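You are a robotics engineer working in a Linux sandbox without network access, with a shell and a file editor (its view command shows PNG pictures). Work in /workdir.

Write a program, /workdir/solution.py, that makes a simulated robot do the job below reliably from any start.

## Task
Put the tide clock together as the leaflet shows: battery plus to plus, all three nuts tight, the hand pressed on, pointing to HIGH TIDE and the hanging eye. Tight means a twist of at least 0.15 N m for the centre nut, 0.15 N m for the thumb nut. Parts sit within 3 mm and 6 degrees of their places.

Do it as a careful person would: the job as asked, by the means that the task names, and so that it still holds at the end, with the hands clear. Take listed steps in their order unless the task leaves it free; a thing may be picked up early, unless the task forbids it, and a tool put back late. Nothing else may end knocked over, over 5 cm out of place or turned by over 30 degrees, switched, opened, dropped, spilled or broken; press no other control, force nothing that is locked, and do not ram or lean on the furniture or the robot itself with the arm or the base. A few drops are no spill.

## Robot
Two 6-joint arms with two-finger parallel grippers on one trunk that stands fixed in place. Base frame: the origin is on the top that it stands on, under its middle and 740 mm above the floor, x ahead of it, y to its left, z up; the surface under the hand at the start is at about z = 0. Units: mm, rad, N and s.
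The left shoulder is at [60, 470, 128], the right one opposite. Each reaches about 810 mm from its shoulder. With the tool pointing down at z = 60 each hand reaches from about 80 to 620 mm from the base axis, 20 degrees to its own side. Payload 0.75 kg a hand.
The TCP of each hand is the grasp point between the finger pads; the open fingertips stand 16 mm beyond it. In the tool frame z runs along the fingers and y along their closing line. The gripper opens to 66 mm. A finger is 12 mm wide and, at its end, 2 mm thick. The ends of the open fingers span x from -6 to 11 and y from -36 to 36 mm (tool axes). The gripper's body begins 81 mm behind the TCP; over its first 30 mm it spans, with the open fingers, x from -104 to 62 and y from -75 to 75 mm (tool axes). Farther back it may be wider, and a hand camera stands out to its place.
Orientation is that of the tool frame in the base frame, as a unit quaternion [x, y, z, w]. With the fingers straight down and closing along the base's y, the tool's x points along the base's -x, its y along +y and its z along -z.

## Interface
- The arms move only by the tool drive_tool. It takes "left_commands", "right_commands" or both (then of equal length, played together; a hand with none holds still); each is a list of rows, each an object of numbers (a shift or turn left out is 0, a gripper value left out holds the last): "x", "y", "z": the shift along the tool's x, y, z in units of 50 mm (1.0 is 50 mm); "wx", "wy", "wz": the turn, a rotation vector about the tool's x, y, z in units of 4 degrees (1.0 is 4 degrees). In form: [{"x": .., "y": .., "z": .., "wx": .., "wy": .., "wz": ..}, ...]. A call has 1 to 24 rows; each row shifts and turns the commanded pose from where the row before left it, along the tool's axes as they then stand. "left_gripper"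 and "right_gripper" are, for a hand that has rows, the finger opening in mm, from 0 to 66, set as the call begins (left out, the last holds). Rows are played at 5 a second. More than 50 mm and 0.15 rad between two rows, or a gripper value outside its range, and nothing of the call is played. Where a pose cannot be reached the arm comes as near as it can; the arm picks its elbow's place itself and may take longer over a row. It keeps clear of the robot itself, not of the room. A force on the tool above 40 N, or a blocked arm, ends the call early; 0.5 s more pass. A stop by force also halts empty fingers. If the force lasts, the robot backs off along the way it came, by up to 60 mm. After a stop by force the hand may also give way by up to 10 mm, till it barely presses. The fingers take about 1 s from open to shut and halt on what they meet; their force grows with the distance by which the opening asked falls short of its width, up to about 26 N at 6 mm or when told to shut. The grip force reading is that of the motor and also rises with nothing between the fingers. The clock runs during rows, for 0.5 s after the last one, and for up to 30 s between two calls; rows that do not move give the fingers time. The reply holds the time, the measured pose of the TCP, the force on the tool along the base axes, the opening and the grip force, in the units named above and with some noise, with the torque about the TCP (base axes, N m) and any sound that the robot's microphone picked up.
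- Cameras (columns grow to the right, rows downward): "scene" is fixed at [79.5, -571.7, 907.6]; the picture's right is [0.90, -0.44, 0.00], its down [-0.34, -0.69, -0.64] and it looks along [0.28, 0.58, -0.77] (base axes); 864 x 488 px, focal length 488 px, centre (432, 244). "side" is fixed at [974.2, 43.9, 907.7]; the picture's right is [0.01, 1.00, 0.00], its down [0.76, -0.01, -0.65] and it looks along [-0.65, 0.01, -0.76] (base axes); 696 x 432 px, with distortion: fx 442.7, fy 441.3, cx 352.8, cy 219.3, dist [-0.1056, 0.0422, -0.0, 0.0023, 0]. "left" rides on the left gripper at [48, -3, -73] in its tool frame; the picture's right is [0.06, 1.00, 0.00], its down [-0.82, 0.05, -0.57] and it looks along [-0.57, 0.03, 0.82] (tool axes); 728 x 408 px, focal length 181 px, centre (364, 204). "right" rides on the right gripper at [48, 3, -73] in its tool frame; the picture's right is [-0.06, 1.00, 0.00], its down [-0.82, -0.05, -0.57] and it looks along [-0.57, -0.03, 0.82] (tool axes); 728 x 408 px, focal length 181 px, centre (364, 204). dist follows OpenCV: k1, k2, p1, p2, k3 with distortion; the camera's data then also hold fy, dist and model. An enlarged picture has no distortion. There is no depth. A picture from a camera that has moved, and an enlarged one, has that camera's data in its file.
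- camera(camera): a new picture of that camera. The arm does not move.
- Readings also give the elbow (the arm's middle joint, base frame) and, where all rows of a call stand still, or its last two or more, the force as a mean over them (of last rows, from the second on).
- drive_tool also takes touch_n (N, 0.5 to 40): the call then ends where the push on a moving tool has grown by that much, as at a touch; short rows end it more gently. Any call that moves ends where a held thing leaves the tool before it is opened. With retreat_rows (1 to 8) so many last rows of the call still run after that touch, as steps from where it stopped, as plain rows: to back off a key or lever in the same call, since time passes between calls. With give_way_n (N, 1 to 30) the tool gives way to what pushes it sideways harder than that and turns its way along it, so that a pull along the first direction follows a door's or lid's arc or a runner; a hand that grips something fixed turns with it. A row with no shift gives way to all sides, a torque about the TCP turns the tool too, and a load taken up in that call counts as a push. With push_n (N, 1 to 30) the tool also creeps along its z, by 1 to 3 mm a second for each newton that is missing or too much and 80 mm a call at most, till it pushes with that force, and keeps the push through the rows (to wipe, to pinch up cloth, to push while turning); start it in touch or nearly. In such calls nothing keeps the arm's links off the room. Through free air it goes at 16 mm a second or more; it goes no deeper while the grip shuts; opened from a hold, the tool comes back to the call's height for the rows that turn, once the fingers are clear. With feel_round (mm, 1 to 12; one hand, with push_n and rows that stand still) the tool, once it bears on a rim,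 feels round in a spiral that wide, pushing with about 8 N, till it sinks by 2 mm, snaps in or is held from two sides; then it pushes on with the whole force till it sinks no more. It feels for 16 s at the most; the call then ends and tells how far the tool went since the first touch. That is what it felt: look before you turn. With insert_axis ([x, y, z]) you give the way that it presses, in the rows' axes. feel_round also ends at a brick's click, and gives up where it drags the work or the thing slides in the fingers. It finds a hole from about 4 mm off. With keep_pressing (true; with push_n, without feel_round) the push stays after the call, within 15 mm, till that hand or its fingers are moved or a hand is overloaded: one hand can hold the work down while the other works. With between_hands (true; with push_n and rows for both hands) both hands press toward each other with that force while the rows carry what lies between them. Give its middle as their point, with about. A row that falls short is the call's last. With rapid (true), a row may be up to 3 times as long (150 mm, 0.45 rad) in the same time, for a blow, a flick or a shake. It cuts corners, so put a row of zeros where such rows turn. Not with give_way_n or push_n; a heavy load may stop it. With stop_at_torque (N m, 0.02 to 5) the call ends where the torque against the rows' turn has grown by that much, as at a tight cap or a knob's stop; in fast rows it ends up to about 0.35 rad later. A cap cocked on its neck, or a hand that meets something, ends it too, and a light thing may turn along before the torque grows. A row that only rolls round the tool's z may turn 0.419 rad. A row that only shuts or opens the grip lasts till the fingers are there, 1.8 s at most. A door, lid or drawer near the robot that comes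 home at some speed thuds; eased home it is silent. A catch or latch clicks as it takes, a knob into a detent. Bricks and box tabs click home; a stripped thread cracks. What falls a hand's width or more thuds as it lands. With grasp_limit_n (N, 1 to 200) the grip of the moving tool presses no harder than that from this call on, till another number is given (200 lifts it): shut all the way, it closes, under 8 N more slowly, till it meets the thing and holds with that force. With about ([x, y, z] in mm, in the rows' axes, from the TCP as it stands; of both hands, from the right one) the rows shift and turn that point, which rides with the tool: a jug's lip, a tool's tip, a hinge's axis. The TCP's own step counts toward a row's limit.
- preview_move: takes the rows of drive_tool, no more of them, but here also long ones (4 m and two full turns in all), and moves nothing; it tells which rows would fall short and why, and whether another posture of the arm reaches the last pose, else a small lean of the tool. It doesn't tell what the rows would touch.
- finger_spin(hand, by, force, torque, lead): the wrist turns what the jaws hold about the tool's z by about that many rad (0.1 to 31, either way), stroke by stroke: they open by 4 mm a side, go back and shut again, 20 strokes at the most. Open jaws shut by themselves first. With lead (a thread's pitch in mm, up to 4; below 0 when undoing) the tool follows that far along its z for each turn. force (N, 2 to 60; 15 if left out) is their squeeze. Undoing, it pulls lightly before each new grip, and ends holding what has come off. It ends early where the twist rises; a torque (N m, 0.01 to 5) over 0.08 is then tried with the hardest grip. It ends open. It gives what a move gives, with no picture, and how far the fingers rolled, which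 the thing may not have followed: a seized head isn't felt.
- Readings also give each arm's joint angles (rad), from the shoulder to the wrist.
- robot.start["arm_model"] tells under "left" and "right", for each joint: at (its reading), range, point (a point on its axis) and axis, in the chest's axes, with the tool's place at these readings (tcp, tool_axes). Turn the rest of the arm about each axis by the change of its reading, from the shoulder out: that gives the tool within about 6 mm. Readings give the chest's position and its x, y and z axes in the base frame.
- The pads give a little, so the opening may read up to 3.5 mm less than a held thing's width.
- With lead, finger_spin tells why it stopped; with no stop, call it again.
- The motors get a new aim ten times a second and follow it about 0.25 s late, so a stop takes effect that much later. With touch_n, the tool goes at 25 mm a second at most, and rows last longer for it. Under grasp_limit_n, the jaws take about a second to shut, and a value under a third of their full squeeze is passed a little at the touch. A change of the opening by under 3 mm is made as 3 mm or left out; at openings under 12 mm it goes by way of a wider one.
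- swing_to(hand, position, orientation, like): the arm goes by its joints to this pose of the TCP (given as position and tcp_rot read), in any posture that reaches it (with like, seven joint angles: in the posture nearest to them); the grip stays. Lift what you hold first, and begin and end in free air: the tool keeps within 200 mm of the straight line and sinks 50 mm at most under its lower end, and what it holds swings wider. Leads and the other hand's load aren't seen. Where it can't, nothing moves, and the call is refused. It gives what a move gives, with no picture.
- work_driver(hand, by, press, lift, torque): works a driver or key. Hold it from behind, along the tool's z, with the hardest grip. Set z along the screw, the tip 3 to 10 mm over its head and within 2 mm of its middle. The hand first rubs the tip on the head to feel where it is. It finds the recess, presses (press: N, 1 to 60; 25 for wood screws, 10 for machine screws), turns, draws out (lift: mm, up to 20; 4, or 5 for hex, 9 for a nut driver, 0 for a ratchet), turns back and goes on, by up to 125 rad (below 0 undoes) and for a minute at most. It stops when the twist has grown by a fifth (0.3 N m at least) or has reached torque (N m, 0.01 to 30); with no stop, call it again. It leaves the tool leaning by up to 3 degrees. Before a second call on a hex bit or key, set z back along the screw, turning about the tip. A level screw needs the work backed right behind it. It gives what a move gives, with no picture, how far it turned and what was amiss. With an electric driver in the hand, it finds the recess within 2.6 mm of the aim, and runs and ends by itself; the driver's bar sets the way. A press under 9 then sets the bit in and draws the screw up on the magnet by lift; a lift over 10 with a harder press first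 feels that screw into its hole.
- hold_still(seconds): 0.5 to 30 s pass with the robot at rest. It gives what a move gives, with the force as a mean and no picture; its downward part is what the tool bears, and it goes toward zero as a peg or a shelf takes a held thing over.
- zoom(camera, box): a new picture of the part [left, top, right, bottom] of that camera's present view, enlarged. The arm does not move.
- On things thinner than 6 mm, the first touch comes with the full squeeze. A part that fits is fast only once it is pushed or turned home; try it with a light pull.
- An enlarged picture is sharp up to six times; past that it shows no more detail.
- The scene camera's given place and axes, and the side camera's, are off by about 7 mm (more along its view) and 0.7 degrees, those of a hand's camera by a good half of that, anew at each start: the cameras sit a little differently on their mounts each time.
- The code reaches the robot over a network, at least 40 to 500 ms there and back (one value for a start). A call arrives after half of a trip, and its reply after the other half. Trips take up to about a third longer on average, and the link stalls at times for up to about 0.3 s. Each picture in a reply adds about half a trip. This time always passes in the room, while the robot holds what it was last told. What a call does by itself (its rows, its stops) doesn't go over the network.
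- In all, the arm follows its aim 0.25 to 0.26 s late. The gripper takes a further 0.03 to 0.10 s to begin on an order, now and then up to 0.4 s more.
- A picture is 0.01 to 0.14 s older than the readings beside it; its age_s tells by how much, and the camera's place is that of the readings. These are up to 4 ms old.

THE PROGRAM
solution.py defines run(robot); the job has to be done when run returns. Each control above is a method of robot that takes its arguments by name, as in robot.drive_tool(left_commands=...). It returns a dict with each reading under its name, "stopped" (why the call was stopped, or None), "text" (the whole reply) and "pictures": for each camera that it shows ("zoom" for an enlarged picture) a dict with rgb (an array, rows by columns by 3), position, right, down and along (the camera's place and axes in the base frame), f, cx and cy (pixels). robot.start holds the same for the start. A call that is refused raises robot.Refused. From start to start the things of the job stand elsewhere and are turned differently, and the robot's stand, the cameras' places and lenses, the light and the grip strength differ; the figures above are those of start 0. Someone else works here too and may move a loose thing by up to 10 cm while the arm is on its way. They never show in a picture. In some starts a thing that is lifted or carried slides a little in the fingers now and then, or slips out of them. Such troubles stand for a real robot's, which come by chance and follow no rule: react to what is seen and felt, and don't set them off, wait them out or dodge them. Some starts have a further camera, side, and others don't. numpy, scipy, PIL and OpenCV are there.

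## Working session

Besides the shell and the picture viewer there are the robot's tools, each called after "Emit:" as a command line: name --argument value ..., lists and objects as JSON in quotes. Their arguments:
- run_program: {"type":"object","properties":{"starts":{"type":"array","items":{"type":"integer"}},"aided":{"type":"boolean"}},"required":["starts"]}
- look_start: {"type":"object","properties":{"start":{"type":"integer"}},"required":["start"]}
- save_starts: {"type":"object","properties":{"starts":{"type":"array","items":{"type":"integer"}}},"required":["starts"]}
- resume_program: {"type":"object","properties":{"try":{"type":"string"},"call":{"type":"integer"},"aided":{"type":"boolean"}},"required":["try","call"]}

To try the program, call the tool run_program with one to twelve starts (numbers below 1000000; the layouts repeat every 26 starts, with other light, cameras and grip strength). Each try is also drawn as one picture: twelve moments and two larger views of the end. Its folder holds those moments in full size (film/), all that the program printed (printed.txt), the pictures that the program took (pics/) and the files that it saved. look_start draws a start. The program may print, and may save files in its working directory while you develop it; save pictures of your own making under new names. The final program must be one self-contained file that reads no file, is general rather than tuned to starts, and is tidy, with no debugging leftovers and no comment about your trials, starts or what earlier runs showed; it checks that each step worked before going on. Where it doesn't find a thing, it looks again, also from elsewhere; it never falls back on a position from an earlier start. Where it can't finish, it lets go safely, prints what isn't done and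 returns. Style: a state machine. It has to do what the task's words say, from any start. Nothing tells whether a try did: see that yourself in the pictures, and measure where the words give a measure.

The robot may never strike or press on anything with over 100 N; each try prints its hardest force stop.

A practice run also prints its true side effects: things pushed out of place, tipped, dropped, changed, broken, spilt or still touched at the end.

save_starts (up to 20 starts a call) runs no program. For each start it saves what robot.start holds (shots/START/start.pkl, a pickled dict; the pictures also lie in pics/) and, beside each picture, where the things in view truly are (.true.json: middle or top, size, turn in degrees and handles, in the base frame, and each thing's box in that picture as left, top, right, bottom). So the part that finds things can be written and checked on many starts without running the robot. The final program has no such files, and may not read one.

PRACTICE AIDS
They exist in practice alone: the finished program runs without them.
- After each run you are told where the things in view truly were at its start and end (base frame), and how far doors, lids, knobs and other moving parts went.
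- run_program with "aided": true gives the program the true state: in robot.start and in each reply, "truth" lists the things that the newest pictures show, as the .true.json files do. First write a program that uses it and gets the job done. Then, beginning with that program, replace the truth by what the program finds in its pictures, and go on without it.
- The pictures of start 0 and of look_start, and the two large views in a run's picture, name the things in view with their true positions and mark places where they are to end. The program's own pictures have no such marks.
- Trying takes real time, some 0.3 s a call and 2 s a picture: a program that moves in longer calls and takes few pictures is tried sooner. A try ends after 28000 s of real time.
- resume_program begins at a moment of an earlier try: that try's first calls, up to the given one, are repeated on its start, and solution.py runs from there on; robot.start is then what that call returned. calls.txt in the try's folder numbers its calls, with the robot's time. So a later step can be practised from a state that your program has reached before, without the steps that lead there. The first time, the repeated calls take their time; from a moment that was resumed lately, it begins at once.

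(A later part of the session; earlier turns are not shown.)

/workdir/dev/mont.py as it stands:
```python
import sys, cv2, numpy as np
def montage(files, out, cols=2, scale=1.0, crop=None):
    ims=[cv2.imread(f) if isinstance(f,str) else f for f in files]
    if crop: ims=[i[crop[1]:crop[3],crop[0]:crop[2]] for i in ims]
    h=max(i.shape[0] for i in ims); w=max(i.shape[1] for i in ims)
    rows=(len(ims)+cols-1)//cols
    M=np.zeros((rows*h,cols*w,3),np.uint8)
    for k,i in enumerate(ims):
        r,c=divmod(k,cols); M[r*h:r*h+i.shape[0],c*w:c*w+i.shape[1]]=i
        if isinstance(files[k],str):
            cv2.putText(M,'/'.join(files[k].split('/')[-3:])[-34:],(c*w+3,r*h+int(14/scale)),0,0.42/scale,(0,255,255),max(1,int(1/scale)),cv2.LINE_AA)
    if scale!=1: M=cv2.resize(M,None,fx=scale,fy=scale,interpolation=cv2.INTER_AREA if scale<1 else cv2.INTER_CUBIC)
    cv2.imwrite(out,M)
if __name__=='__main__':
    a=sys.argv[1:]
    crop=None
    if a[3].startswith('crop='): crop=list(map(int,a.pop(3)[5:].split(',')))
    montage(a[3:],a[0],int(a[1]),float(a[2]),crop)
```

Emit:
run_program --starts '[212,213,214,215,216,217,218,219,220,221,222,223]' --aided true

```text
start 212: the program ran to its end; ended at 1242 s after 439 calls; force stops 0; side effects: none; picture: runs/049_start212/film.png
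truly, at the start (base frame, mm): tide clock back middle [305.0, 100.0, 35.0], turned -90.0 degrees; clock movement middle [249.0, 478.0, 33.0], turned -122.0 degrees; tide dial middle [385.0, 340.0, 26.0], turned -90.0 degrees; porthole rim middle [338.0, -204.0, 27.0], turned 25.0 degrees; battery middle [321.0, 257.0, 15.0], turned 150.0 degrees; centre nut middle [327.0, -26.0, 10.0], turned -18.0 degrees; clock hand middle [397.0, 482.0, 14.0], turned -80.0 degrees; thumb nut middle [465.0, 38.0, 7.0], turned 34.0 degrees; thumb nut middle [55.0, -108.0, 7.0], turned -140.0 degrees; movement board middle [335.0, 360.0, 10.0], turned -90.0 degrees; porthole board middle [298.0, -165.0, 4.0], turned -93.0 degrees; tide clock leaflet middle [595.0, 76.0, 133.0], turned -90.0 degrees
truly, at the end (base frame, mm): tide clock back middle [303.0, 102.0, 35.0], turned -91.0 degrees; clock movement middle [304.0, 102.0, 43.0], turned -92.0 degrees; tide dial middle [295.0, 102.0, 43.0], turned -93.0 degrees; porthole rim middle [338.0, -204.0, 27.0], turned 25.0 degrees; battery middle [266.0, 102.0, 29.0], turned -90.0 degrees; centre nut middle [295.0, 102.0, 54.0], turned 137.0 degrees; clock hand middle [327.0, 220.0, 5.0], turned 6.0 degrees; thumb nut middle [465.0, 38.0, 7.0], turned 34.0 degrees; thumb nut middle [55.0, -108.0, 7.0], turned -140.0 degrees; movement board middle [335.0, 360.0, 10.0], turned -90.0 degrees; tide clock leaflet middle [595.0, 76.0, 133.0], turned -90.0 degrees; porthole board middle [298.0, -165.0, 4.0], turned -93.0 degrees
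ALIGN: the left arm was stopped: the held thing left the tool
PLAN_PICK: neither hand can get at the hand
PLAN_PICK: neither hand can get at the hand
PLAN_PICK: neither hand can get at the hand
PLAN_PICK: neither hand can get at the hand
PLAN_PICK: neither hand can get at the hand
PLAN_PICK: neither hand can get at the hand
PLAN_PICK: neither hand can get at the hand
PLAN_PICK: neither hand can get at the hand
calls 439 t 1242 LOCATE_BACK hand

start 213: the program ran to its end; ended at 3971 s after 1312 calls; force stops 0; side effects: clock dog0 on the floor; picture: runs/049_start213/film.png
truly, at the start (base frame, mm): tide clock back middle [305.0, 100.0, 35.0], turned -90.0 degrees; clock movement middle [296.0, 450.0, 33.0], turned -140.0 degrees; tide dial middle [385.0, 340.0, 26.0], turned -90.0 degrees; porthole rim middle [382.0, -120.0, 27.0], turned 40.0 degrees; battery middle [304.0, 236.0, 15.0], turned 95.0 degrees; centre nut middle [183.0, -53.0, 10.0], turned 88.0 degrees; clock hand middle [500.0, 416.0, 6.0], turned 177.0 degrees; thumb nut middle [448.0, 26.0, 7.0], turned -176.0 degrees; thumb nut middle [224.0, -277.0, 15.0], turned -178.0 degrees; porthole board middle [330.0, -151.0, 4.0], turned -84.0 degrees; movement board middle [335.0, 360.0, 10.0], turned -90.0 degrees; tide clock leaflet middle [600.0, 118.0, 133.0], turned -89.0 degrees
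truly, at the end (base frame, mm): tide clock back middle [302.0, 101.0, 35.0], turned -92.0 degrees; clock movement middle [304.0, 100.0, 43.0], turned -92.0 degrees; tide dial middle [295.0, 101.0, 43.0], turned -92.0 degrees; porthole rim middle [294.0, 101.0, 37.0], turned 88.0 degrees; battery middle [265.0, 102.0, 29.0], turned -92.0 degrees; centre nut middle [295.0, 101.0, 54.0], turned 155.0 degrees; clock hand middle [307.0, 100.0, 67.0], turned -92.0 degrees; thumb nut middle [291.0, 32.0, 62.0], turned 61.0 degrees; porthole board middle [330.0, -151.0, 4.0], turned -84.0 degrees; movement board middle [335.0, 360.0, 10.0], turned -90.0 degrees; tide clock leaflet middle [600.0, 118.0, 133.0], turned -89.0 degrees
truly, parts that move: toy piano key C5 slides from 0 (shut) to 8 (open) mm: -0 at the start, -0 to -0 on the way, -0 at the end; toy piano key D5 slides from 0 (shut) to 8 (open) mm: -0 at the start, -0 to -0 on the way, -0 at the end; toy piano key C5 sharp slides from 0 (shut) to 8 (open) mm: -0 at the start, -0 to -0 on the way, -0 at the end; toy piano key E5 slides from 0 (shut) to 8 (open) mm: -0 at the start, -0 to -0 on the way, -0 at the end; toy piano key D5 sharp slides from 0 (shut) to 8 (open) mm: -0 at the start, -0 to -0 on the way, -0 at the end; toy piano key F5 slides from 0 (shut) to 8 (open) mm: -0 at the start, -0 to -0 on the way, -0 at the end
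CARRY: the right arm was stopped: stopped in row 4 (right hand): the held thing left the tool; th
ALIGN: the left arm was stopped: the held thing left the tool
ALIGN: the left arm was stopped: the held thing left the tool
CARRY: the left arm was stopped: the held thing left the tool
ALIGN: the left arm was stopped: the held thing left the tool
LAY_DOWN: the left arm was stopped: stopped in row 14 (left hand): the held thing left the tool; the
PICK: the fingers missed the thumb nut
ALIGN: the left arm was stopped: the held thing left the tool
ALIGN: the left arm was stopped: the held thing left the tool
LOCATE: the thumb nut isn't to be seen
LOCATE: the thumb nut isn't to be seen
LOCATE: the left arm was stopped: out of reach
LOCATE: the thumb nut isn't to be seen
LOCATE: the thumb nut isn't to be seen
calls 1312 t 3970 RECOVER thumb nut

start 214: the program ran to its end; ended at 2086 s after 849 calls; force stops 0; side effects: none; picture: runs/049_start214/film.png
truly, at the start (base frame, mm): tide clock back middle [305.0, 100.0, 35.0], turned -90.0 degrees; clock movement middle [202.0, 471.0, 30.0], turned 124.0 degrees; tide dial middle [395.0, 350.0, 26.0], turned -92.0 degrees; porthole rim middle [371.0, -189.0, 27.0], turned 99.0 degrees; battery middle [111.0, 294.0, 7.0], turned -96.0 degrees; centre nut middle [143.0, -36.0, 6.0], turned -39.0 degrees; clock hand middle [381.0, 501.0, 14.0], turned -56.0 degrees; thumb nut middle [149.0, -105.0, 7.0], turned -52.0 degrees; thumb nut middle [458.0, -31.0, 15.0], turned 32.0 degrees; movement board middle [346.0, 372.0, 10.0], turned -92.0 degrees; porthole board middle [351.0, -148.0, 4.0], turned -91.0 degrees
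truly, at the end (base frame, mm): tide clock back middle [300.0, 106.0, 35.0], turned -92.0 degrees; clock movement middle [301.0, 105.0, 43.0], turned -92.0 degrees; tide dial middle [292.0, 106.0, 43.0], turned -93.0 degrees; porthole rim middle [292.0, 106.0, 37.0], turned -92.0 degrees; battery middle [263.0, 107.0, 29.0], turned -92.0 degrees; centre nut middle [292.0, 106.0, 54.0], turned -32.0 degrees; clock hand middle [304.0, 105.0, 67.0], turned -92.0 degrees; thumb nut middle [290.0, 37.0, 62.0], turned 68.0 degrees; thumb nut middle [294.0, 175.0, 63.0], turned -144.0 degrees; movement board middle [346.0, 372.0, 10.0], turned -92.0 degrees; porthole board middle [351.0, -148.0, 4.0], turned -91.0 degrees
CARRY: the left arm was stopped: the held thing left the tool
CARRY: the left arm was stopped: the held thing left the tool
ALIGN: the left arm was stopped: the held thing left the tool
ALIGN: the left arm was stopped: the held thing left the tool
ALIGN: the left arm was stopped: the held thing left the tool
The tide clock is put together.
calls 849 t 2086 END None

start 215: the program ran to its end; ended at 2654 s after 1030 calls; force stops 0; side effects: none; picture: runs/049_start215/film.png
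truly, at the start (base frame, mm): tide clock back middle [320.0, 95.0, 35.0], turned -92.0 degrees; clock movement middle [288.0, 516.0, 29.0], turned -95.0 degrees; tide dial middle [385.0, 340.0, 26.0], turned -90.0 degrees; porthole rim middle [350.0, -131.0, 27.0], turned -164.0 degrees; battery middle [224.0, 370.0, 15.0], turned -54.0 degrees; centre nut middle [286.0, -29.0, 14.0], turned -46.0 degrees; clock hand middle [272.0, 394.0, 14.0], turned -179.0 degrees; thumb nut middle [188.0, -301.0, 11.0], turned -66.0 degrees; thumb nut middle [171.0, -146.0, 15.0], turned 114.0 degrees; movement board middle [335.0, 360.0, 10.0], turned -90.0 degrees; porthole board middle [301.0, -155.0, 4.0], turned -88.0 degrees; toy piano key C5 middle [832.0, -399.0, 119.0], slid to -0.0 (shut 0.0, open 8.0)
truly, at the end (base frame, mm): tide clock back middle [315.0, 95.0, 35.0], turned -96.0 degrees; clock movement middle [317.0, 94.0, 43.0], turned -96.0 degrees; tide dial middle [308.0, 95.0, 43.0], turned -96.0 degrees; porthole rim middle [308.0, 96.0, 37.0], turned -96.0 degrees; battery middle [279.0, 98.0, 29.0], turned -96.0 degrees; centre nut middle [308.0, 95.0, 54.0], turned 102.0 degrees; clock hand middle [320.0, 94.0, 67.0], turned -95.0 degrees; thumb nut middle [315.0, 164.0, 63.0], turned -160.0 degrees; thumb nut middle [301.0, 27.0, 62.0], turned 168.0 degrees; movement board middle [335.0, 360.0, 10.0], turned -90.0 degrees; porthole board middle [301.0, -156.0, 4.0], turned -88.0 degrees
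truly, parts that move: toy piano key C5 slides from 0 (shut) to 8 (open) mm: -0 at the start, -0 to -0 on the way, -0 at the end
ALIGN: the left arm was stopped: stopped in row 11 (left hand): the held thing left the tool; the
ALIGN: the left arm was stopped: the held thing left the tool
ALIGN: the right arm was stopped: the held thing left the tool
CARRY: the left arm was stopped: the held thing left the tool
ALIGN: the left arm was stopped: the held thing left the tool
PICK: the right arm was stopped: stopped in row 8 (right hand): the held thing left the tool; th
LAY_DOWN: the right arm was stopped: stopped in row 7 (right hand): the held thing left the tool; th
PICK: the right arm was stopped: stopped in row 7 (right hand): the held thing left the tool; th
PICK: the left arm was stopped: stopped in row 7 (left hand): the held thing left the tool; the 
ALIGN: the left arm was stopped: the held thing left the tool
The tide clock is put together.
calls 1030 t 2654 END None

start 216: the program ran to its end; ended at 2578 s after 1069 calls; force stops 0; side effects: none; picture: runs/049_start216/film.png
truly, at the start (base frame, mm): tide clock back middle [311.0, 78.0, 35.0], turned -86.0 degrees; clock movement middle [331.0, 473.0, 33.0], turned 180.0 degrees; tide dial middle [385.0, 340.0, 26.0], turned -90.0 degrees; porthole rim middle [347.0, -204.0, 27.0], turned -81.0 degrees; battery middle [206.0, 328.0, 15.0], turned -59.0 degrees; centre nut middle [144.0, 4.0, 6.0], turned -38.0 degrees; clock hand middle [325.0, 571.0, 6.0], turned -86.0 degrees; thumb nut middle [218.0, -118.0, 15.0], turned 122.0 degrees; thumb nut middle [150.0, -147.0, 7.0], turned -162.0 degrees; movement board middle [335.0, 360.0, 10.0], turned -90.0 degrees; porthole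 board middle [331.0, -168.0, 4.0], turned -91.0 degrees; tide clock leaflet middle [600.0, 100.0, 133.0], turned -90.0 degrees; toy piano key C5 middle [832.0, -399.0, 119.0], slid to -0.0 (shut 0.0, open 8.0)
truly, at the end (base frame, mm): tide clock back middle [302.0, 85.0, 35.0], turned -89.0 degrees; clock movement middle [303.0, 86.0, 43.0], turned -89.0 degrees; tide dial middle [295.0, 85.0, 43.0], turned -91.0 degrees; porthole rim middle [295.0, 85.0, 37.0], turned -89.0 degrees; battery middle [265.0, 85.0, 30.0], turned -89.0 degrees; centre nut middle [294.0, 86.0, 54.0], turned 124.0 degrees; clock hand middle [306.0, 86.0, 67.0], turned -89.0 degrees; thumb nut middle [295.0, 16.0, 62.0], turned 117.0 degrees; thumb nut middle [294.0, 154.0, 63.0], turned -160.0 degrees; movement board middle [335.0, 360.0, 10.0], turned -90.0 degrees; porthole board middle [331.0, -168.0, 4.0], turned -91.0 degrees
truly, parts that move: toy piano key C5 slides from 0 (shut) to 8 (open) mm: -0 at the start, -0 to -0 on the way, -0 at the end
PICK: the right arm was stopped: stopped in row 8 (right hand): the held thing left the tool; th
ALIGN: the right arm was stopped: the held thing left the tool
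ALIGN: the left arm was stopped: the held thing left the tool
ALIGN: the left arm was stopped: the held thing left the tool
CARRY: the left arm was stopped: the held thing left the tool
CARRY: the left arm was stopped: the held thing left the tool
ALIGN: the left arm was stopped: the held thing left the tool
ALIGN: the left arm was stopped: the held thing left the tool
PICK: the left arm was stopped: stopped in row 6 (left hand): the held thing left the tool; the 
PICK: the left arm was stopped: stopped in row 5 (left hand): the held thing left the tool; the 
The tide clock is put together.
calls 1069 t 2578 END None

start 217: the program ran to its end; ended at 1201 s after 415 calls; force stops 1, the hardest at 52 N; side effects: none; picture: runs/049_start217/film.png
truly, at the start (base frame, mm): tide clock back middle [316.0, 37.0, 35.0], turned -91.0 degrees; clock movement middle [331.0, 512.0, 29.0], turned -138.0 degrees; tide dial middle [356.0, 331.0, 26.0], turned -85.0 degrees; porthole rim middle [379.0, -201.0, 27.0], turned -88.0 degrees; battery middle [216.0, 327.0, 15.0], turned 4.0 degrees; centre nut middle [305.0, -77.0, 14.0], turned -15.0 degrees; clock hand middle [290.0, 419.0, 14.0], turned 128.0 degrees; thumb nut middle [237.0, -213.0, 15.0], turned -30.0 degrees; thumb nut middle [56.0, -174.0, 7.0], turned 17.0 degrees; movement board middle [305.0, 346.0, 10.0], turned -85.0 degrees; porthole board middle [334.0, -202.0, 4.0], turned -88.0 degrees; tide clock leaflet middle [597.0, 33.0, 133.0], turned -91.0 degrees
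truly, at the end (base frame, mm): tide clock back middle [316.0, 37.0, 35.0], turned -91.0 degrees; clock movement middle [171.0, 163.0, 25.0], turned -68.0 degrees; tide dial middle [307.0, 37.0, 36.0], turned -91.0 degrees; porthole rim middle [379.0, -201.0, 27.0], turned -88.0 degrees; battery middle [279.0, 38.0, 29.0], turned -91.0 degrees; centre nut middle [308.0, 37.0, 47.0], turned 172.0 degrees; clock hand middle [290.0, 419.0, 14.0], turned 128.0 degrees; thumb nut middle [237.0, -213.0, 15.0], turned -30.0 degrees; thumb nut middle [56.0, -174.0, 7.0], turned 17.0 degrees; porthole board middle [334.0, -202.0, 4.0], turned -88.0 degrees; tide clock leaflet middle [597.0, 33.0, 133.0], turned -91.0 degrees; movement board middle [305.0, 346.0, 10.0], turned -85.0 degrees
ALIGN: the left arm was stopped: the held thing left the tool
CARRY: the back isn't as it was
CARRY: the back isn't as it was
CARRY: the back isn't as it was
PLAN_PICK: neither hand can get at the dial
PLAN_PICK: neither hand can get at the dial
PLAN_PICK: neither hand can get at the dial
PLAN_PICK: neither hand can get at the dial
PLAN_PICK: neither hand can get at the dial
PLAN_PICK: neither hand can get at the dial
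PLAN_PICK: neither hand can get at the dial
PLAN_PICK: neither hand can get at the dial
calls 415 t 1201 LOCATE_BACK dial

start 218: the program ran to its end; ended at 2349 s after 898 calls; force stops 0; side effects: none; picture: runs/049_start218/film.png
truly, at the start (base frame, mm): tide clock back middle [346.0, 96.0, 35.0], turned -94.0 degrees; clock movement middle [376.0, 575.0, 25.0], turned 12.0 degrees; tide dial middle [385.0, 340.0, 26.0], turned -90.0 degrees; porthole rim middle [383.0, -158.0, 27.0], turned -92.0 degrees; battery middle [140.0, -10.0, 7.0], turned -78.0 degrees; centre nut middle [288.0, -80.0, 14.0], turned -174.0 degrees; clock hand middle [211.0, 549.0, 6.0], turned -11.0 degrees; thumb nut middle [196.0, -236.0, 10.0], turned 118.0 degrees; thumb nut middle [197.0, -168.0, 9.0], turned 70.0 degrees; movement board middle [335.0, 360.0, 10.0], turned -90.0 degrees; porthole board middle [338.0, -157.0, 4.0], turned -92.0 degrees
truly, at the end (base frame, mm): tide clock back middle [341.0, 97.0, 35.0], turned -98.0 degrees; clock movement middle [342.0, 97.0, 43.0], turned -98.0 degrees; tide dial middle [333.0, 97.0, 43.0], turned -98.0 degrees; porthole rim middle [334.0, 98.0, 37.0], turned -98.0 degrees; battery middle [304.0, 102.0, 29.0], turned -98.0 degrees; centre nut middle [333.0, 98.0, 54.0], turned 31.0 degrees; clock hand middle [345.0, 96.0, 67.0], turned -97.0 degrees; thumb nut middle [323.0, 30.0, 62.0], turned 153.0 degrees; thumb nut middle [343.0, 166.0, 63.0], turned 16.0 degrees; movement board middle [335.0, 360.0, 10.0], turned -90.0 degrees; porthole board middle [338.0, -157.0, 4.0], turned -92.0 degrees
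ALIGN: the left arm was stopped: the held thing left the tool
ALIGN: the right arm was stopped: the held thing left the tool
CARRY: the left arm was stopped: the held thing left the tool
CARRY: the left arm was stopped: the held thing left the tool
ALIGN: the left arm was stopped: the held thing left the tool
The tide clock is put together.
calls 898 t 2349 END None

start 219: the program ran to its end; ended at 2310 s after 887 calls; force stops 0; side effects: none; picture: runs/049_start219/film.png
truly, at the start (base frame, mm): tide clock back middle [311.0, 92.0, 35.0], turned -93.0 degrees; clock movement middle [249.0, 451.0, 33.0], turned 82.0 degrees; tide dial middle [388.0, 348.0, 26.0], turned -91.0 degrees; porthole rim middle [371.0, -135.0, 27.0], turned 52.0 degrees; battery middle [376.0, 267.0, 15.0], turned 156.0 degrees; centre nut middle [173.0, 0.0, 6.0], turned 141.0 degrees; clock hand middle [413.0, 445.0, 14.0], turned -177.0 degrees; thumb nut middle [194.0, -127.0, 9.0], turned -49.0 degrees; thumb nut middle [212.0, -271.0, 15.0], turned -25.0 degrees; movement board middle [338.0, 369.0, 10.0], turned -91.0 degrees; porthole board middle [335.0, -160.0, 4.0], turned -90.0 degrees; toy piano key C5 middle [832.0, -399.0, 119.0], slid to -0.0 (shut 0.0, open 8.0)
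truly, at the end (base frame, mm): tide clock back middle [306.0, 94.0, 35.0], turned -92.0 degrees; clock movement middle [307.0, 94.0, 43.0], turned -93.0 degrees; tide dial middle [298.0, 95.0, 43.0], turned -92.0 degrees; porthole rim middle [298.0, 94.0, 37.0], turned -92.0 degrees; battery middle [270.0, 96.0, 29.0], turned -92.0 degrees; centre nut middle [298.0, 95.0, 54.0], turned -66.0 degrees; clock hand middle [310.0, 94.0, 67.0], turned -92.0 degrees; thumb nut middle [296.0, 25.0, 62.0], turned 169.0 degrees; thumb nut middle [301.0, 163.0, 63.0], turned 60.0 degrees; movement board middle [338.0, 369.0, 10.0], turned -91.0 degrees; porthole board middle [335.0, -160.0, 4.0], turned -90.0 degrees
truly, parts that move: toy piano key C5 slides from 0 (shut) to 8 (open) mm: -0 at the start, -0 to -0 on the way, -0 at the end
ALIGN: the right arm was stopped: the held thing left the tool
ALIGN: the left arm was stopped: the held thing left the tool
ALIGN: the left arm was stopped: the held thing left the tool
ALIGN: the left arm was stopped: the held thing left the tool
ALIGN: the left arm was stopped: the held thing left the tool
ALIGN: the left arm was stopped: the held thing left the tool
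The tide clock is put together.
calls 887 t 2310 END None

start 220: the program ran to its end; ended at 2299 s after 865 calls; force stops 0; side effects: none; picture: runs/049_start220/film.png
truly, at the start (base frame, mm): tide clock back middle [341.0, 116.0, 35.0], turned -87.0 degrees; clock movement middle [273.0, 461.0, 33.0], turned 26.0 degrees; tide dial middle [385.0, 340.0, 26.0], turned -90.0 degrees; porthole rim middle [339.0, -175.0, 27.0], turned -88.0 degrees; battery middle [136.0, 286.0, 7.0], turned -64.0 degrees; centre nut middle [106.0, 36.0, 6.0], turned 38.0 degrees; clock hand middle [413.0, 488.0, 14.0], turned 34.0 degrees; thumb nut middle [548.0, -161.0, 7.0], turned 130.0 degrees; thumb nut middle [250.0, -272.0, 15.0], turned -180.0 degrees; movement board middle [335.0, 360.0, 10.0], turned -90.0 degrees; porthole board middle [294.0, -177.0, 4.0], turned -88.0 degrees; tide clock leaflet middle [593.0, 95.0, 133.0], turned -90.0 degrees
truly, at the end (base frame, mm): tide clock back middle [336.0, 118.0, 35.0], turned -89.0 degrees; clock movement middle [337.0, 119.0, 43.0], turned -89.0 degrees; tide dial middle [328.0, 119.0, 43.0], turned -90.0 degrees; porthole rim middle [329.0, 119.0, 37.0], turned -89.0 degrees; battery middle [299.0, 117.0, 29.0], turned -88.0 degrees; centre nut middle [328.0, 119.0, 54.0], turned -60.0 degrees; clock hand middle [340.0, 119.0, 67.0], turned -90.0 degrees; thumb nut middle [327.0, 187.0, 63.0], turned 134.0 degrees; thumb nut middle [330.0, 49.0, 62.0], turned 29.0 degrees; movement board middle [335.0, 360.0, 10.0], turned -90.0 degrees; porthole board middle [294.0, -177.0, 4.0], turned -88.0 degrees
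truly, parts that move: toy piano key C5 sharp slides from 0 (shut) to 8 (open) mm: -0 at the start, -0 to -0 on the way, -0 at the end; toy piano key D5 sharp slides from 0 (shut) to 8 (open) mm: -0 at the start, -0 to -0 on the way, -0 at the end; toy piano key D5 slides from 0 (shut) to 8 (open) mm: -0 at the start, -0 to -0 on the way, -0 at the end; toy piano key E5 slides from 0 (shut) to 8 (open) mm: -0 at the start, -0 to -0 on the way, -0 at the end
ALIGN: the left arm was stopped: the held thing left the tool
PICK: the right arm was stopped: stopped in row 8 (right hand): the held thing left the tool; th
ALIGN: the left arm was stopped: the held thing left the tool
ALIGN: the left arm was stopped: the held thing left the tool
PICK: the right arm was stopped: stopped in row 8 (right hand): the held thing left the tool; th
ALIGN: the left arm was stopped: the held thing left the tool
ALIGN: the left arm was stopped: the held thing left the tool
PICK: the right arm was stopped: stopped in row 8 (right hand): the held thing left the tool; th
ALIGN: the left arm was stopped: the held thing left the tool
The tide clock is put together.
calls 865 t 2299 END None

start 221: the program ran to its end; ended at 2811 s after 1031 calls; force stops 0; side effects: none; picture: runs/049_start221/film.png
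truly, at the start (base frame, mm): tide clock back middle [332.0, 82.0, 35.0], turned -93.0 degrees; clock movement middle [416.0, 552.0, 29.0], turned 62.0 degrees; tide dial middle [385.0, 371.0, 26.0], turned -88.0 degrees; porthole rim middle [372.0, -207.0, 27.0], turned -87.0 degrees; battery middle [215.0, 335.0, 15.0], turned -178.0 degrees; centre nut middle [314.0, -67.0, 9.0], turned -134.0 degrees; clock hand middle [389.0, 449.0, 14.0], turned 67.0 degrees; thumb nut middle [193.0, -266.0, 10.0], turned -148.0 degrees; thumb nut middle [221.0, -174.0, 15.0], turned -157.0 degrees; movement board middle [334.0, 390.0, 10.0], turned -88.0 degrees; porthole board middle [327.0, -210.0, 4.0], turned -87.0 degrees
truly, at the end (base frame, mm): tide clock back middle [325.0, 90.0, 35.0], turned -92.0 degrees; clock movement middle [326.0, 90.0, 43.0], turned -92.0 degrees; tide dial middle [317.0, 90.0, 43.0], turned -92.0 degrees; porthole rim middle [317.0, 90.0, 37.0], turned -92.0 degrees; battery middle [288.0, 91.0, 29.0], turned -92.0 degrees; centre nut middle [317.0, 90.0, 54.0], turned 66.0 degrees; clock hand middle [329.0, 90.0, 67.0], turned -91.0 degrees; thumb nut middle [320.0, 159.0, 63.0], turned 76.0 degrees; thumb nut middle [315.0, 21.0, 62.0], turned 60.0 degrees; movement board middle [334.0, 390.0, 10.0], turned -88.0 degrees; porthole board middle [327.0, -210.0, 4.0], turned -87.0 degrees
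ALIGN: the left arm was stopped: the held thing left the tool
ALIGN: the right arm was stopped: the held thing left the tool
ALIGN: the left arm was stopped: the held thing left the tool
CARRY: the left arm was stopped: the held thing left the tool
ALIGN: the left arm was stopped: the held thing left the tool
The tide clock is put together.
calls 1031 t 2811 END None

start 222: the program ran to its end; ended at 3076 s after 1069 calls; force stops 0; side effects: none; picture: runs/049_start222/film.png
truly, at the start (base frame, mm): tide clock back middle [316.0, 78.0, 35.0], turned -90.0 degrees; clock movement middle [264.0, 492.0, 33.0], turned 148.0 degrees; tide dial middle [383.0, 373.0, 26.0], turned -91.0 degrees; porthole rim middle [375.0, -106.0, 27.0], turned 95.0 degrees; battery middle [326.0, 292.0, 15.0], turned -157.0 degrees; centre nut middle [127.0, -82.0, 6.0], turned 166.0 degrees; clock hand middle [349.0, 533.0, 12.0], turned 136.0 degrees; thumb nut middle [318.0, -224.0, 15.0], turned 114.0 degrees; thumb nut middle [292.0, -271.0, 15.0], turned -163.0 degrees; movement board middle [334.0, 394.0, 10.0], turned -91.0 degrees; porthole board middle [335.0, -160.0, 4.0], turned -90.0 degrees
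truly, at the end (base frame, mm): tide clock back middle [311.0, 81.0, 35.0], turned -90.0 degrees; clock movement middle [313.0, 81.0, 43.0], turned -90.0 degrees; tide dial middle [304.0, 82.0, 43.0], turned -91.0 degrees; porthole rim middle [303.0, 81.0, 37.0], turned -90.0 degrees; battery middle [274.0, 81.0, 29.0], turned -90.0 degrees; centre nut middle [304.0, 81.0, 54.0], turned -27.0 degrees; clock hand middle [316.0, 82.0, 67.0], turned -89.0 degrees; thumb nut middle [304.0, 12.0, 62.0], turned 110.0 degrees; thumb nut middle [303.0, 150.0, 63.0], turned -179.0 degrees; movement board middle [334.0, 394.0, 10.0], turned -91.0 degrees; porthole board middle [335.0, -160.0, 4.0], turned -90.0 degrees
ALIGN: the right arm was stopped: the held thing left the tool
ALIGN: the left arm was stopped: the held thing left the tool
ALIGN: the left arm was stopped: the held thing left the tool
ALIGN: the left arm was stopped: the held thing left the tool
CARRY: the left arm was stopped: the held thing left the tool
CARRY: the left arm was stopped: the held thing left the tool
ALIGN: the left arm was stopped: the held thing left the tool
CARRY: the left arm was stopped: the held thing left the tool
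The tide clock is put together.
calls 1069 t 3076 END None

start 223: the program ran to its end; ended at 2084 s after 708 calls; force stops 0; side effects: none; picture: runs/049_start223/film.png
truly, at the start (base frame, mm): tide clock back middle [305.0, 100.0, 35.0], turned -90.0 degrees; clock movement middle [356.0, 479.0, 33.0], turned -3.0 degrees; tide dial middle [403.0, 357.0, 26.0], turned -91.0 degrees; porthole rim middle [384.0, -140.0, 27.0], turned -53.0 degrees; battery middle [144.0, 349.0, 7.0], turned 2.0 degrees; centre nut middle [347.0, -13.0, 10.0], turned 58.0 degrees; clock hand middle [443.0, 180.0, 6.0], turned -88.0 degrees; thumb nut middle [93.0, -146.0, 7.0], turned 10.0 degrees; thumb nut middle [273.0, -273.0, 15.0], turned -105.0 degrees; porthole board middle [343.0, -154.0, 4.0], turned -89.0 degrees; movement board middle [354.0, 377.0, 10.0], turned -91.0 degrees; tide clock leaflet middle [600.0, 100.0, 133.0], turned -90.0 degrees
truly, at the end (base frame, mm): tide clock back middle [304.0, 101.0, 35.0], turned -91.0 degrees; clock movement middle [305.0, 101.0, 43.0], turned -92.0 degrees; tide dial middle [296.0, 101.0, 43.0], turned -93.0 degrees; porthole rim middle [384.0, -140.0, 27.0], turned -53.0 degrees; battery middle [267.0, 102.0, 29.0], turned -91.0 degrees; centre nut middle [296.0, 101.0, 54.0], turned -1.0 degrees; clock hand middle [153.0, -75.0, 5.0], turned -1.0 degrees; thumb nut middle [93.0, -146.0, 7.0], turned 10.0 degrees; thumb nut middle [273.0, -273.0, 15.0], turned -105.0 degrees; movement board middle [354.0, 377.0, 10.0], turned -91.0 degrees; porthole board middle [343.0, -154.0, 4.0], turned -89.0 degrees
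PICK: the fingers missed the battery
ALIGN: the left arm was stopped: the held thing left the tool
ALIGN: the left arm was stopped: the held thing left the tool
CARRY: the left arm was stopped: the held thing left the tool
Not done: hand, rim, thumb nut, thumb nut.
calls 708 t 2084 END hand
```

```bash
cd /workdir
grep -n "=====\|TROUBLE\|X DROP\|inspect\|<" runs/049_start217/out.txt | sed 's/  */ /g' | cut -c1-180 | sed -n '20,130p'
```

```text
51:[115 281] ===== CHOOSE battery cpu 77
52:[115 281] ===== LOCATE movement cpu 78
53:[120 295] inspect movement [322.01 510.84 2.84 -48.22 13.13] marks [0.77] [[331, 512, 29, -138]]
54:[120 295] ===== CHECK movement cpu 86
55:[120 295] ===== PLAN_PICK movement cpu 86
57:[120 295] ===== PICK movement cpu 86
64:[128 318] ===== CARRY movement cpu 88
67:[131 325] ===== ALIGN movement cpu 90
72:[135 333] ===== INSERT movement cpu 92
77:[142 344] ===== LOCATE_BACK movement cpu 94
78:[146 350] inspect back [296.16 34.13 0.45 -1.78 0. ] marks [0.79] [[316, 37, 35, -91]]
79:[146 350] ===== CHOOSE movement cpu 101
80:[146 350] ===== LOCATE movement cpu 101
81:[150 362] inspect movement [295.77 34.36 18.11 -1.55 0. ] marks [0.71] [[317, 38, 43, -91]] off [-0.4 0.22 -0.34 0. 0. 0.23] [[316, 37, 35, -91]]
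82:[150 362] ===== CHECK movement cpu 111
83:[150 362] ===== ACCEPT movement cpu 111
84:[150 362] ===== CHOOSE movement cpu 111
85:[150 362] ===== LOCATE dial cpu 111
86:[154 377] inspect dial [347.7 326.56 20.17 4.7 0. ] marks [0.94] [[356, 330, 26, -85]]
87:[154 377] ===== CHECK dial cpu 118
88:[154 377] ===== PLAN_PICK dial cpu 118
90:[154 377] ===== PICK dial cpu 118
97:[162 398] ===== CARRY dial cpu 120
100:[165 403] ===== ALIGN dial cpu 122
106:[170 413] ===== INSERT dial cpu 123
111:[182 430] ===== LOCATE_BACK dial cpu 125
112:[186 435] inspect back [296.2 33.98 0.43 -1.67 0. ] marks [0.84] [[316, 37, 35, -91]]
113:[186 435] ===== CHOOSE dial cpu 133
114:[186 435] ===== LOCATE dial cpu 133
115:[190 446] inspect dial [297.23 33.7 38.74 -2.33 0. ] marks [0.94] [[309, 37, 44, -92]] off [ 1.04 -0.24 0.31 0. 0. -0.66] [[316, 37, 35, -91]]
116:[190 446] ===== CHECK dial cpu 140
117:[190 446] ===== ACCEPT dial cpu 140
118:[190 446] ===== CHOOSE dial cpu 140
119:[190 446] ===== LOCATE centrenut cpu 140
120:[195 465] inspect centre nut [291.71 -80.97 8.2 42.27 0. ] marks [0.89] [[305, -77, 14, -15]]
121:[195 465] ===== CHECK centrenut cpu 143
122:[195 465] ===== PLAN_PICK centrenut cpu 143
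124:[195 465] ===== PICK centrenut cpu 146
130:[202 484] ===== LAY_DOWN centrenut cpu 146
136:[211 500] ===== CHOOSE centrenut cpu 146
137:[211 500] ===== LOCATE centrenut cpu 147
138:[215 504] inspect centre nut [ 177.99 -28.17 0.42 -176.01 0. ] marks [0.89] [[191, -26, 6, -5]]
139:[215 504] ===== CHECK centrenut cpu 149
140:[215 504] ===== PLAN_PICK centrenut cpu 149
142:[215 504] ===== PICK centrenut cpu 149
149:[224 527] ===== CARRY centrenut cpu 151
152:[228 535] ===== ALIGN centrenut cpu 152
153:[229 539] X DROP centre nut ALIGN 8 11 at [ 1.68 1.55 101.07 -7.17 0.4 ]
154:[231 541] TROUBLE the left arm was stopped: the held thing left the tool
155:[231 541] ===== RECOVER centrenut cpu 152
158:[235 546] ===== LOCATE_BACK centrenut cpu 152
159:[241 556] inspect back [296.16 33.92 0.75 -1.63 0. ] marks [0.85] [[316, 37, 35, -91]]
160:[241 556] ===== CHOOSE centrenut cpu 157
161:[241 556] ===== LOCATE centrenut cpu 157
162:[245 565] inspect centre nut [277.08 35.19 57.7 64.88 30.25] marks [0.65 0.37] [[286, 38, 62, 162]]
163:[245 565] ===== CHECK centrenut cpu 175
164:[245 565] ===== PLAN_PICK centrenut cpu 175
166:[245 565] ===== PICK centrenut cpu 175
174:[254 600] ===== CARRY centrenut cpu 177
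176:[258 609] TROUBLE the back isn't as it was
177:[258 609] ===== RECOVER centrenut cpu 178
178:[259 612] ===== LOCATE_BACK centrenut cpu 178
179:[264 621] inspect back [296.24 34.08 0.21 -1.68 0. ] marks [0.55] [[316, 37, 35, -91]]
180:[264 621] ===== CARRY centrenut cpu 196
182:[268 646] TROUBLE the back isn't as it was
183:[268 646] ===== RECOVER centrenut cpu 198
184:[269 648] ===== LOCATE_BACK centrenut cpu 198
185:[274 658] inspect back [296.18 33.93 0.09 -1.64 0. ] marks [0.56] [[316, 37, 35, -91]]
186:[274 658] ===== CARRY centrenut cpu 218
188:[278 684] TROUBLE the back isn't as it was
189:[278 684] ===== RECOVER centrenut cpu 219
190:[279 687] ===== LAY_DOWN centrenut cpu 222
192:[283 701] < drive_tool {'stopped': 'stopped in row 10 (left hand): the force on the tool passed its limit at 52 N (the readings are from after the stop)'}
193:[283 701] TROUBLE the left arm was stopped: stopped in row 10 (left hand): the force on the tool passed its limit at 52 N (the readings are from after the stop); the co
197:[289 709] ===== CHOOSE centrenut cpu 222
198:[289 709] ===== LOCATE dial cpu 222
199:[294 715] inspect dial None marks [0.07] [[163, 159, 26, -69]]
201:[300 756] inspect dial None marks [0.05] [[163, 159, 26, -69]]
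204:[308 812] inspect dial [152.23 157.03 20.11 20.1 0. ] marks [0.93] [[163, 159, 26, -69]]
205:[308 812] ===== CHECK dial cpu 355
206:[308 812] ===== LOCATE_BACK dial cpu 355
207:[312 827] inspect back [296.22 33.98 0.48 -1.72 0. ] marks [0.82] [[316, 37, 35, -91]]
208:[312 827] ===== CHOOSE dial cpu 361
209:[312 827] ===== LOCATE dial cpu 361
210:[316 838] inspect dial [152.03 157.25 19.79 19.96 0. ] marks [0.93] [[163, 159, 26, -69]]
211:[316 838] ===== CHECK dial cpu 368
212:[316 838] ===== PLAN_PICK dial cpu 368
214:[316 838] ===== PICK dial cpu 368
221:[324 858] ===== CARRY dial cpu 370
224:[327 862] ===== ALIGN dial cpu 372
229:[331 870] ===== INSERT dial cpu 373
234:[343 887] ===== LOCATE_BACK dial cpu 375
235:[347 891] inspect back [296.24 33.98 0.38 -1.66 0. ] marks [0.86] [[316, 37, 35, -91]]
236:[347 891] ===== CHOOSE dial cpu 382
237:[347 891] ===== LOCATE dial cpu 382
238:[351 903] inspect dial [294.39 33.88 30.59 -2.08 11.56] marks [0.77] [[307, 37, 36, -91]] off [-1.85 -0.15 -7.79 -0.11 11.56 -0.42] [[316, 37, 35, -91]]
239:[351 903] ===== CHECK dial cpu 388
240:[351 903] ===== LOCATE_BACK dial cpu 388
241:[355 914] inspect back [296.3 33.94 0.41 -1.7 0. ] marks [0.84] [[316, 37, 35, -91]]
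242:[355 914] ===== CHOOSE dial cpu 396
243:[355 914] ===== LOCATE dial cpu 396
244:[359 925] inspect dial [294.42 33.86 30.64 -2.12 11.61] marks [0.78] [[307, 37, 36, -91]] off [-1.87 -0.13 -7.78 -0.18 11.61 -0.42] [[316, 37, 35, -91]]
245:[359 925] ===== CHECK dial cpu 402
246:[359 925] ===== PLAN_PICK dial cpu 402
247:[359 925] TROUBLE neither hand can get at the dial
248:[359 925] ===== RECOVER dial cpu 414
249:[359 925] ===== LOCATE_BACK dial cpu 414
250:[363 948] inspect back [296.18 33.88 0.25 -1.74 0. ] marks [0.82] [[316, 37, 35, -91]]
251:[363 948] ===== CHOOSE dial cpu 421
252:[363 948] ===== LOCATE dial cpu 421
253:[367 960] inspect dial [294.38 33.86 30.34 -2.06 11.44] marks [0.77] [[307, 37, 36, -91]] off [-1.8 -0.08 -7.91 -0.38 11.44 -0.32] [[316, 37, 35, -91]]
```

```bash
cd /workdir; sed -n 162,204p runs/049_start217/out.txt | sed 's/  */ /g' | cut -c1-200; ls runs/049_start217/o | awk -F_ '$1>=243 && $1<=295' | tr '\n' ' '; python3 dev/mont.py tmp/m.png 3 0.7 $(ls runs/049_start217/o/* | awk -F/ '{n=substr($NF,1,4)+0} n>=243 && n<=268')
```

```text
[245 565] inspect centre nut [277.08 35.19 57.7 64.88 30.25] marks [0.65 0.37] [[286, 38, 62, 162]]
[245 565] ===== CHECK centrenut cpu 175
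[245 565] ===== PLAN_PICK centrenut cpu 175
[245 565] plan centre nut direct 0.66 left lean 0 37.9 [296.16 33.92 49.75 88.37 0. ]
[245 565] ===== PICK centrenut cpu 175
[247 586] glance centre nut True 0.89 156 [-0.26 0.04 -0.22 -0.08 0.02 0. ]
[248 588] grip 38 37.4
[249 590] descend left [ 0.68 -3.25 0.76 0.36 0.56 0.17] F [ 0.3 -0.3 1.1]
[250 593] descend left [-0.26 0.71 -1.33 -0.36 -0.26 0.09] F [-0.3 -1.9 2.5]
[251 596] descend left [ 0.28 -0.28 -0.39 0.09 0.11 -0.06] F [-0.6 -1.3 1.3]
[252 598] grip 0 20.3
[254 600] load centre nut 0.93 change [-0.06 0.06 0.06 -0.93 0.25 -0.01] vs plan [-0.14 -0.09 -0.5 -0.72 -0.71 0.01] w 20.3
[254 600] ===== CARRY centrenut cpu 177
[257 609] load centre nut 0.92 change [0.01 0. 0.02 0.1 0.03 0. ] vs plan [-0.14 -0.05 -0.52 -0.62 -0.69 0.01] w 20.3
[258 609] TROUBLE the back isn't as it was
[258 609] ===== RECOVER centrenut cpu 178
[259 612] ===== LOCATE_BACK centrenut cpu 178
[264 621] inspect back [296.24 34.08 0.21 -1.68 0. ] marks [0.55] [[316, 37, 35, -91]]
[264 621] ===== CARRY centrenut cpu 196
[267 646] load centre nut 0.91 change [-0.05 -0.02 -0.08 -0.04 0.11 0.01] vs plan [-0.16 -0.05 -0.44 -0.6 -0.81 -0. ] w 20.3
[268 646] TROUBLE the back isn't as it was
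[268 646] ===== RECOVER centrenut cpu 198
[269 648] ===== LOCATE_BACK centrenut cpu 198
[274 658] inspect back [296.18 33.93 0.09 -1.64 0. ] marks [0.56] [[316, 37, 35, -91]]
[274 658] ===== CARRY centrenut cpu 218
[277 684] load centre nut 0.92 change [-0.03 0.01 -0.05 0.07 0.07 -0. ] vs plan [-0.18 -0.04 -0.4 -0.51 -0.85 0. ] w 20.3
[278 684] TROUBLE the back isn't as it was
[278 684] ===== RECOVER centrenut cpu 219
[279 687] ===== LAY_DOWN centrenut cpu 222
[282 698] descend left [-2.65 0.25 -7.58 0.03 -0.46 -0.05] F [-0.4 2.9 20.9]
[283 701] < drive_tool {'stopped': 'stopped in row 10 (left hand): the force on the tool passed its limit at 52 N (the readings are from after the stop)'}
[283 701] TROUBLE the left arm was stopped: stopped in row 10 (left hand): the force on the tool passed its limit at 52 N (the readings are from after the stop); the co
[283 701] stage0 tip [-148.92 120.26 30.6 ] [ 0.7 -1.2 4.7]
[287 705] grip 30 29.9
[289 709] grip 66 66.1
[289 709] ===== CHOOSE centrenut cpu 222
[289 709] ===== LOCATE dial cpu 222
[294 715] inspect dial None marks [0.07] [[163, 159, 26, -69]]
[296 747] cand dial [(0.03, [436.0, 123.0, 28.0]), (0.03, [450.0, 166.0, 28.0]), (0.03, [267.0, 17.0, 22.0])]
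[300 756] inspect dial None marks [0.05] [[163, 159, 26, -69]]
[302 788] cand dial [(0.04, [350.0, 5.0, 74.0]), (0.03, [422.0, 76.0, 28.0]), (0.03, [375.0, 72.0, 66.0])]
[304 804] cand dial [(0.21, [156.0, 152.0, 15.0]), (0.07, [158.0, 132.0, 28.0])]
[308 812] inspect dial [152.23 157.03 20.11 20.1 0. ] marks [0.93] [[163, 159, 26, -69]]
0243_inspcentrenut.jpg 0245_inspcentrenut.jpg 0247_glcentrenut.jpg 0254_loadcentrenut.jpg 0257_loadcentrenut.jpg 0262_inspback.jpg 0264_inspback.jpg 0267_loadcentrenut.jpg 0272_inspback.jpg 0274_inspback.jpg 0277_loadcentrenut.jpg 0292_inspdial.jpg 0294_inspdial.jpg 
```

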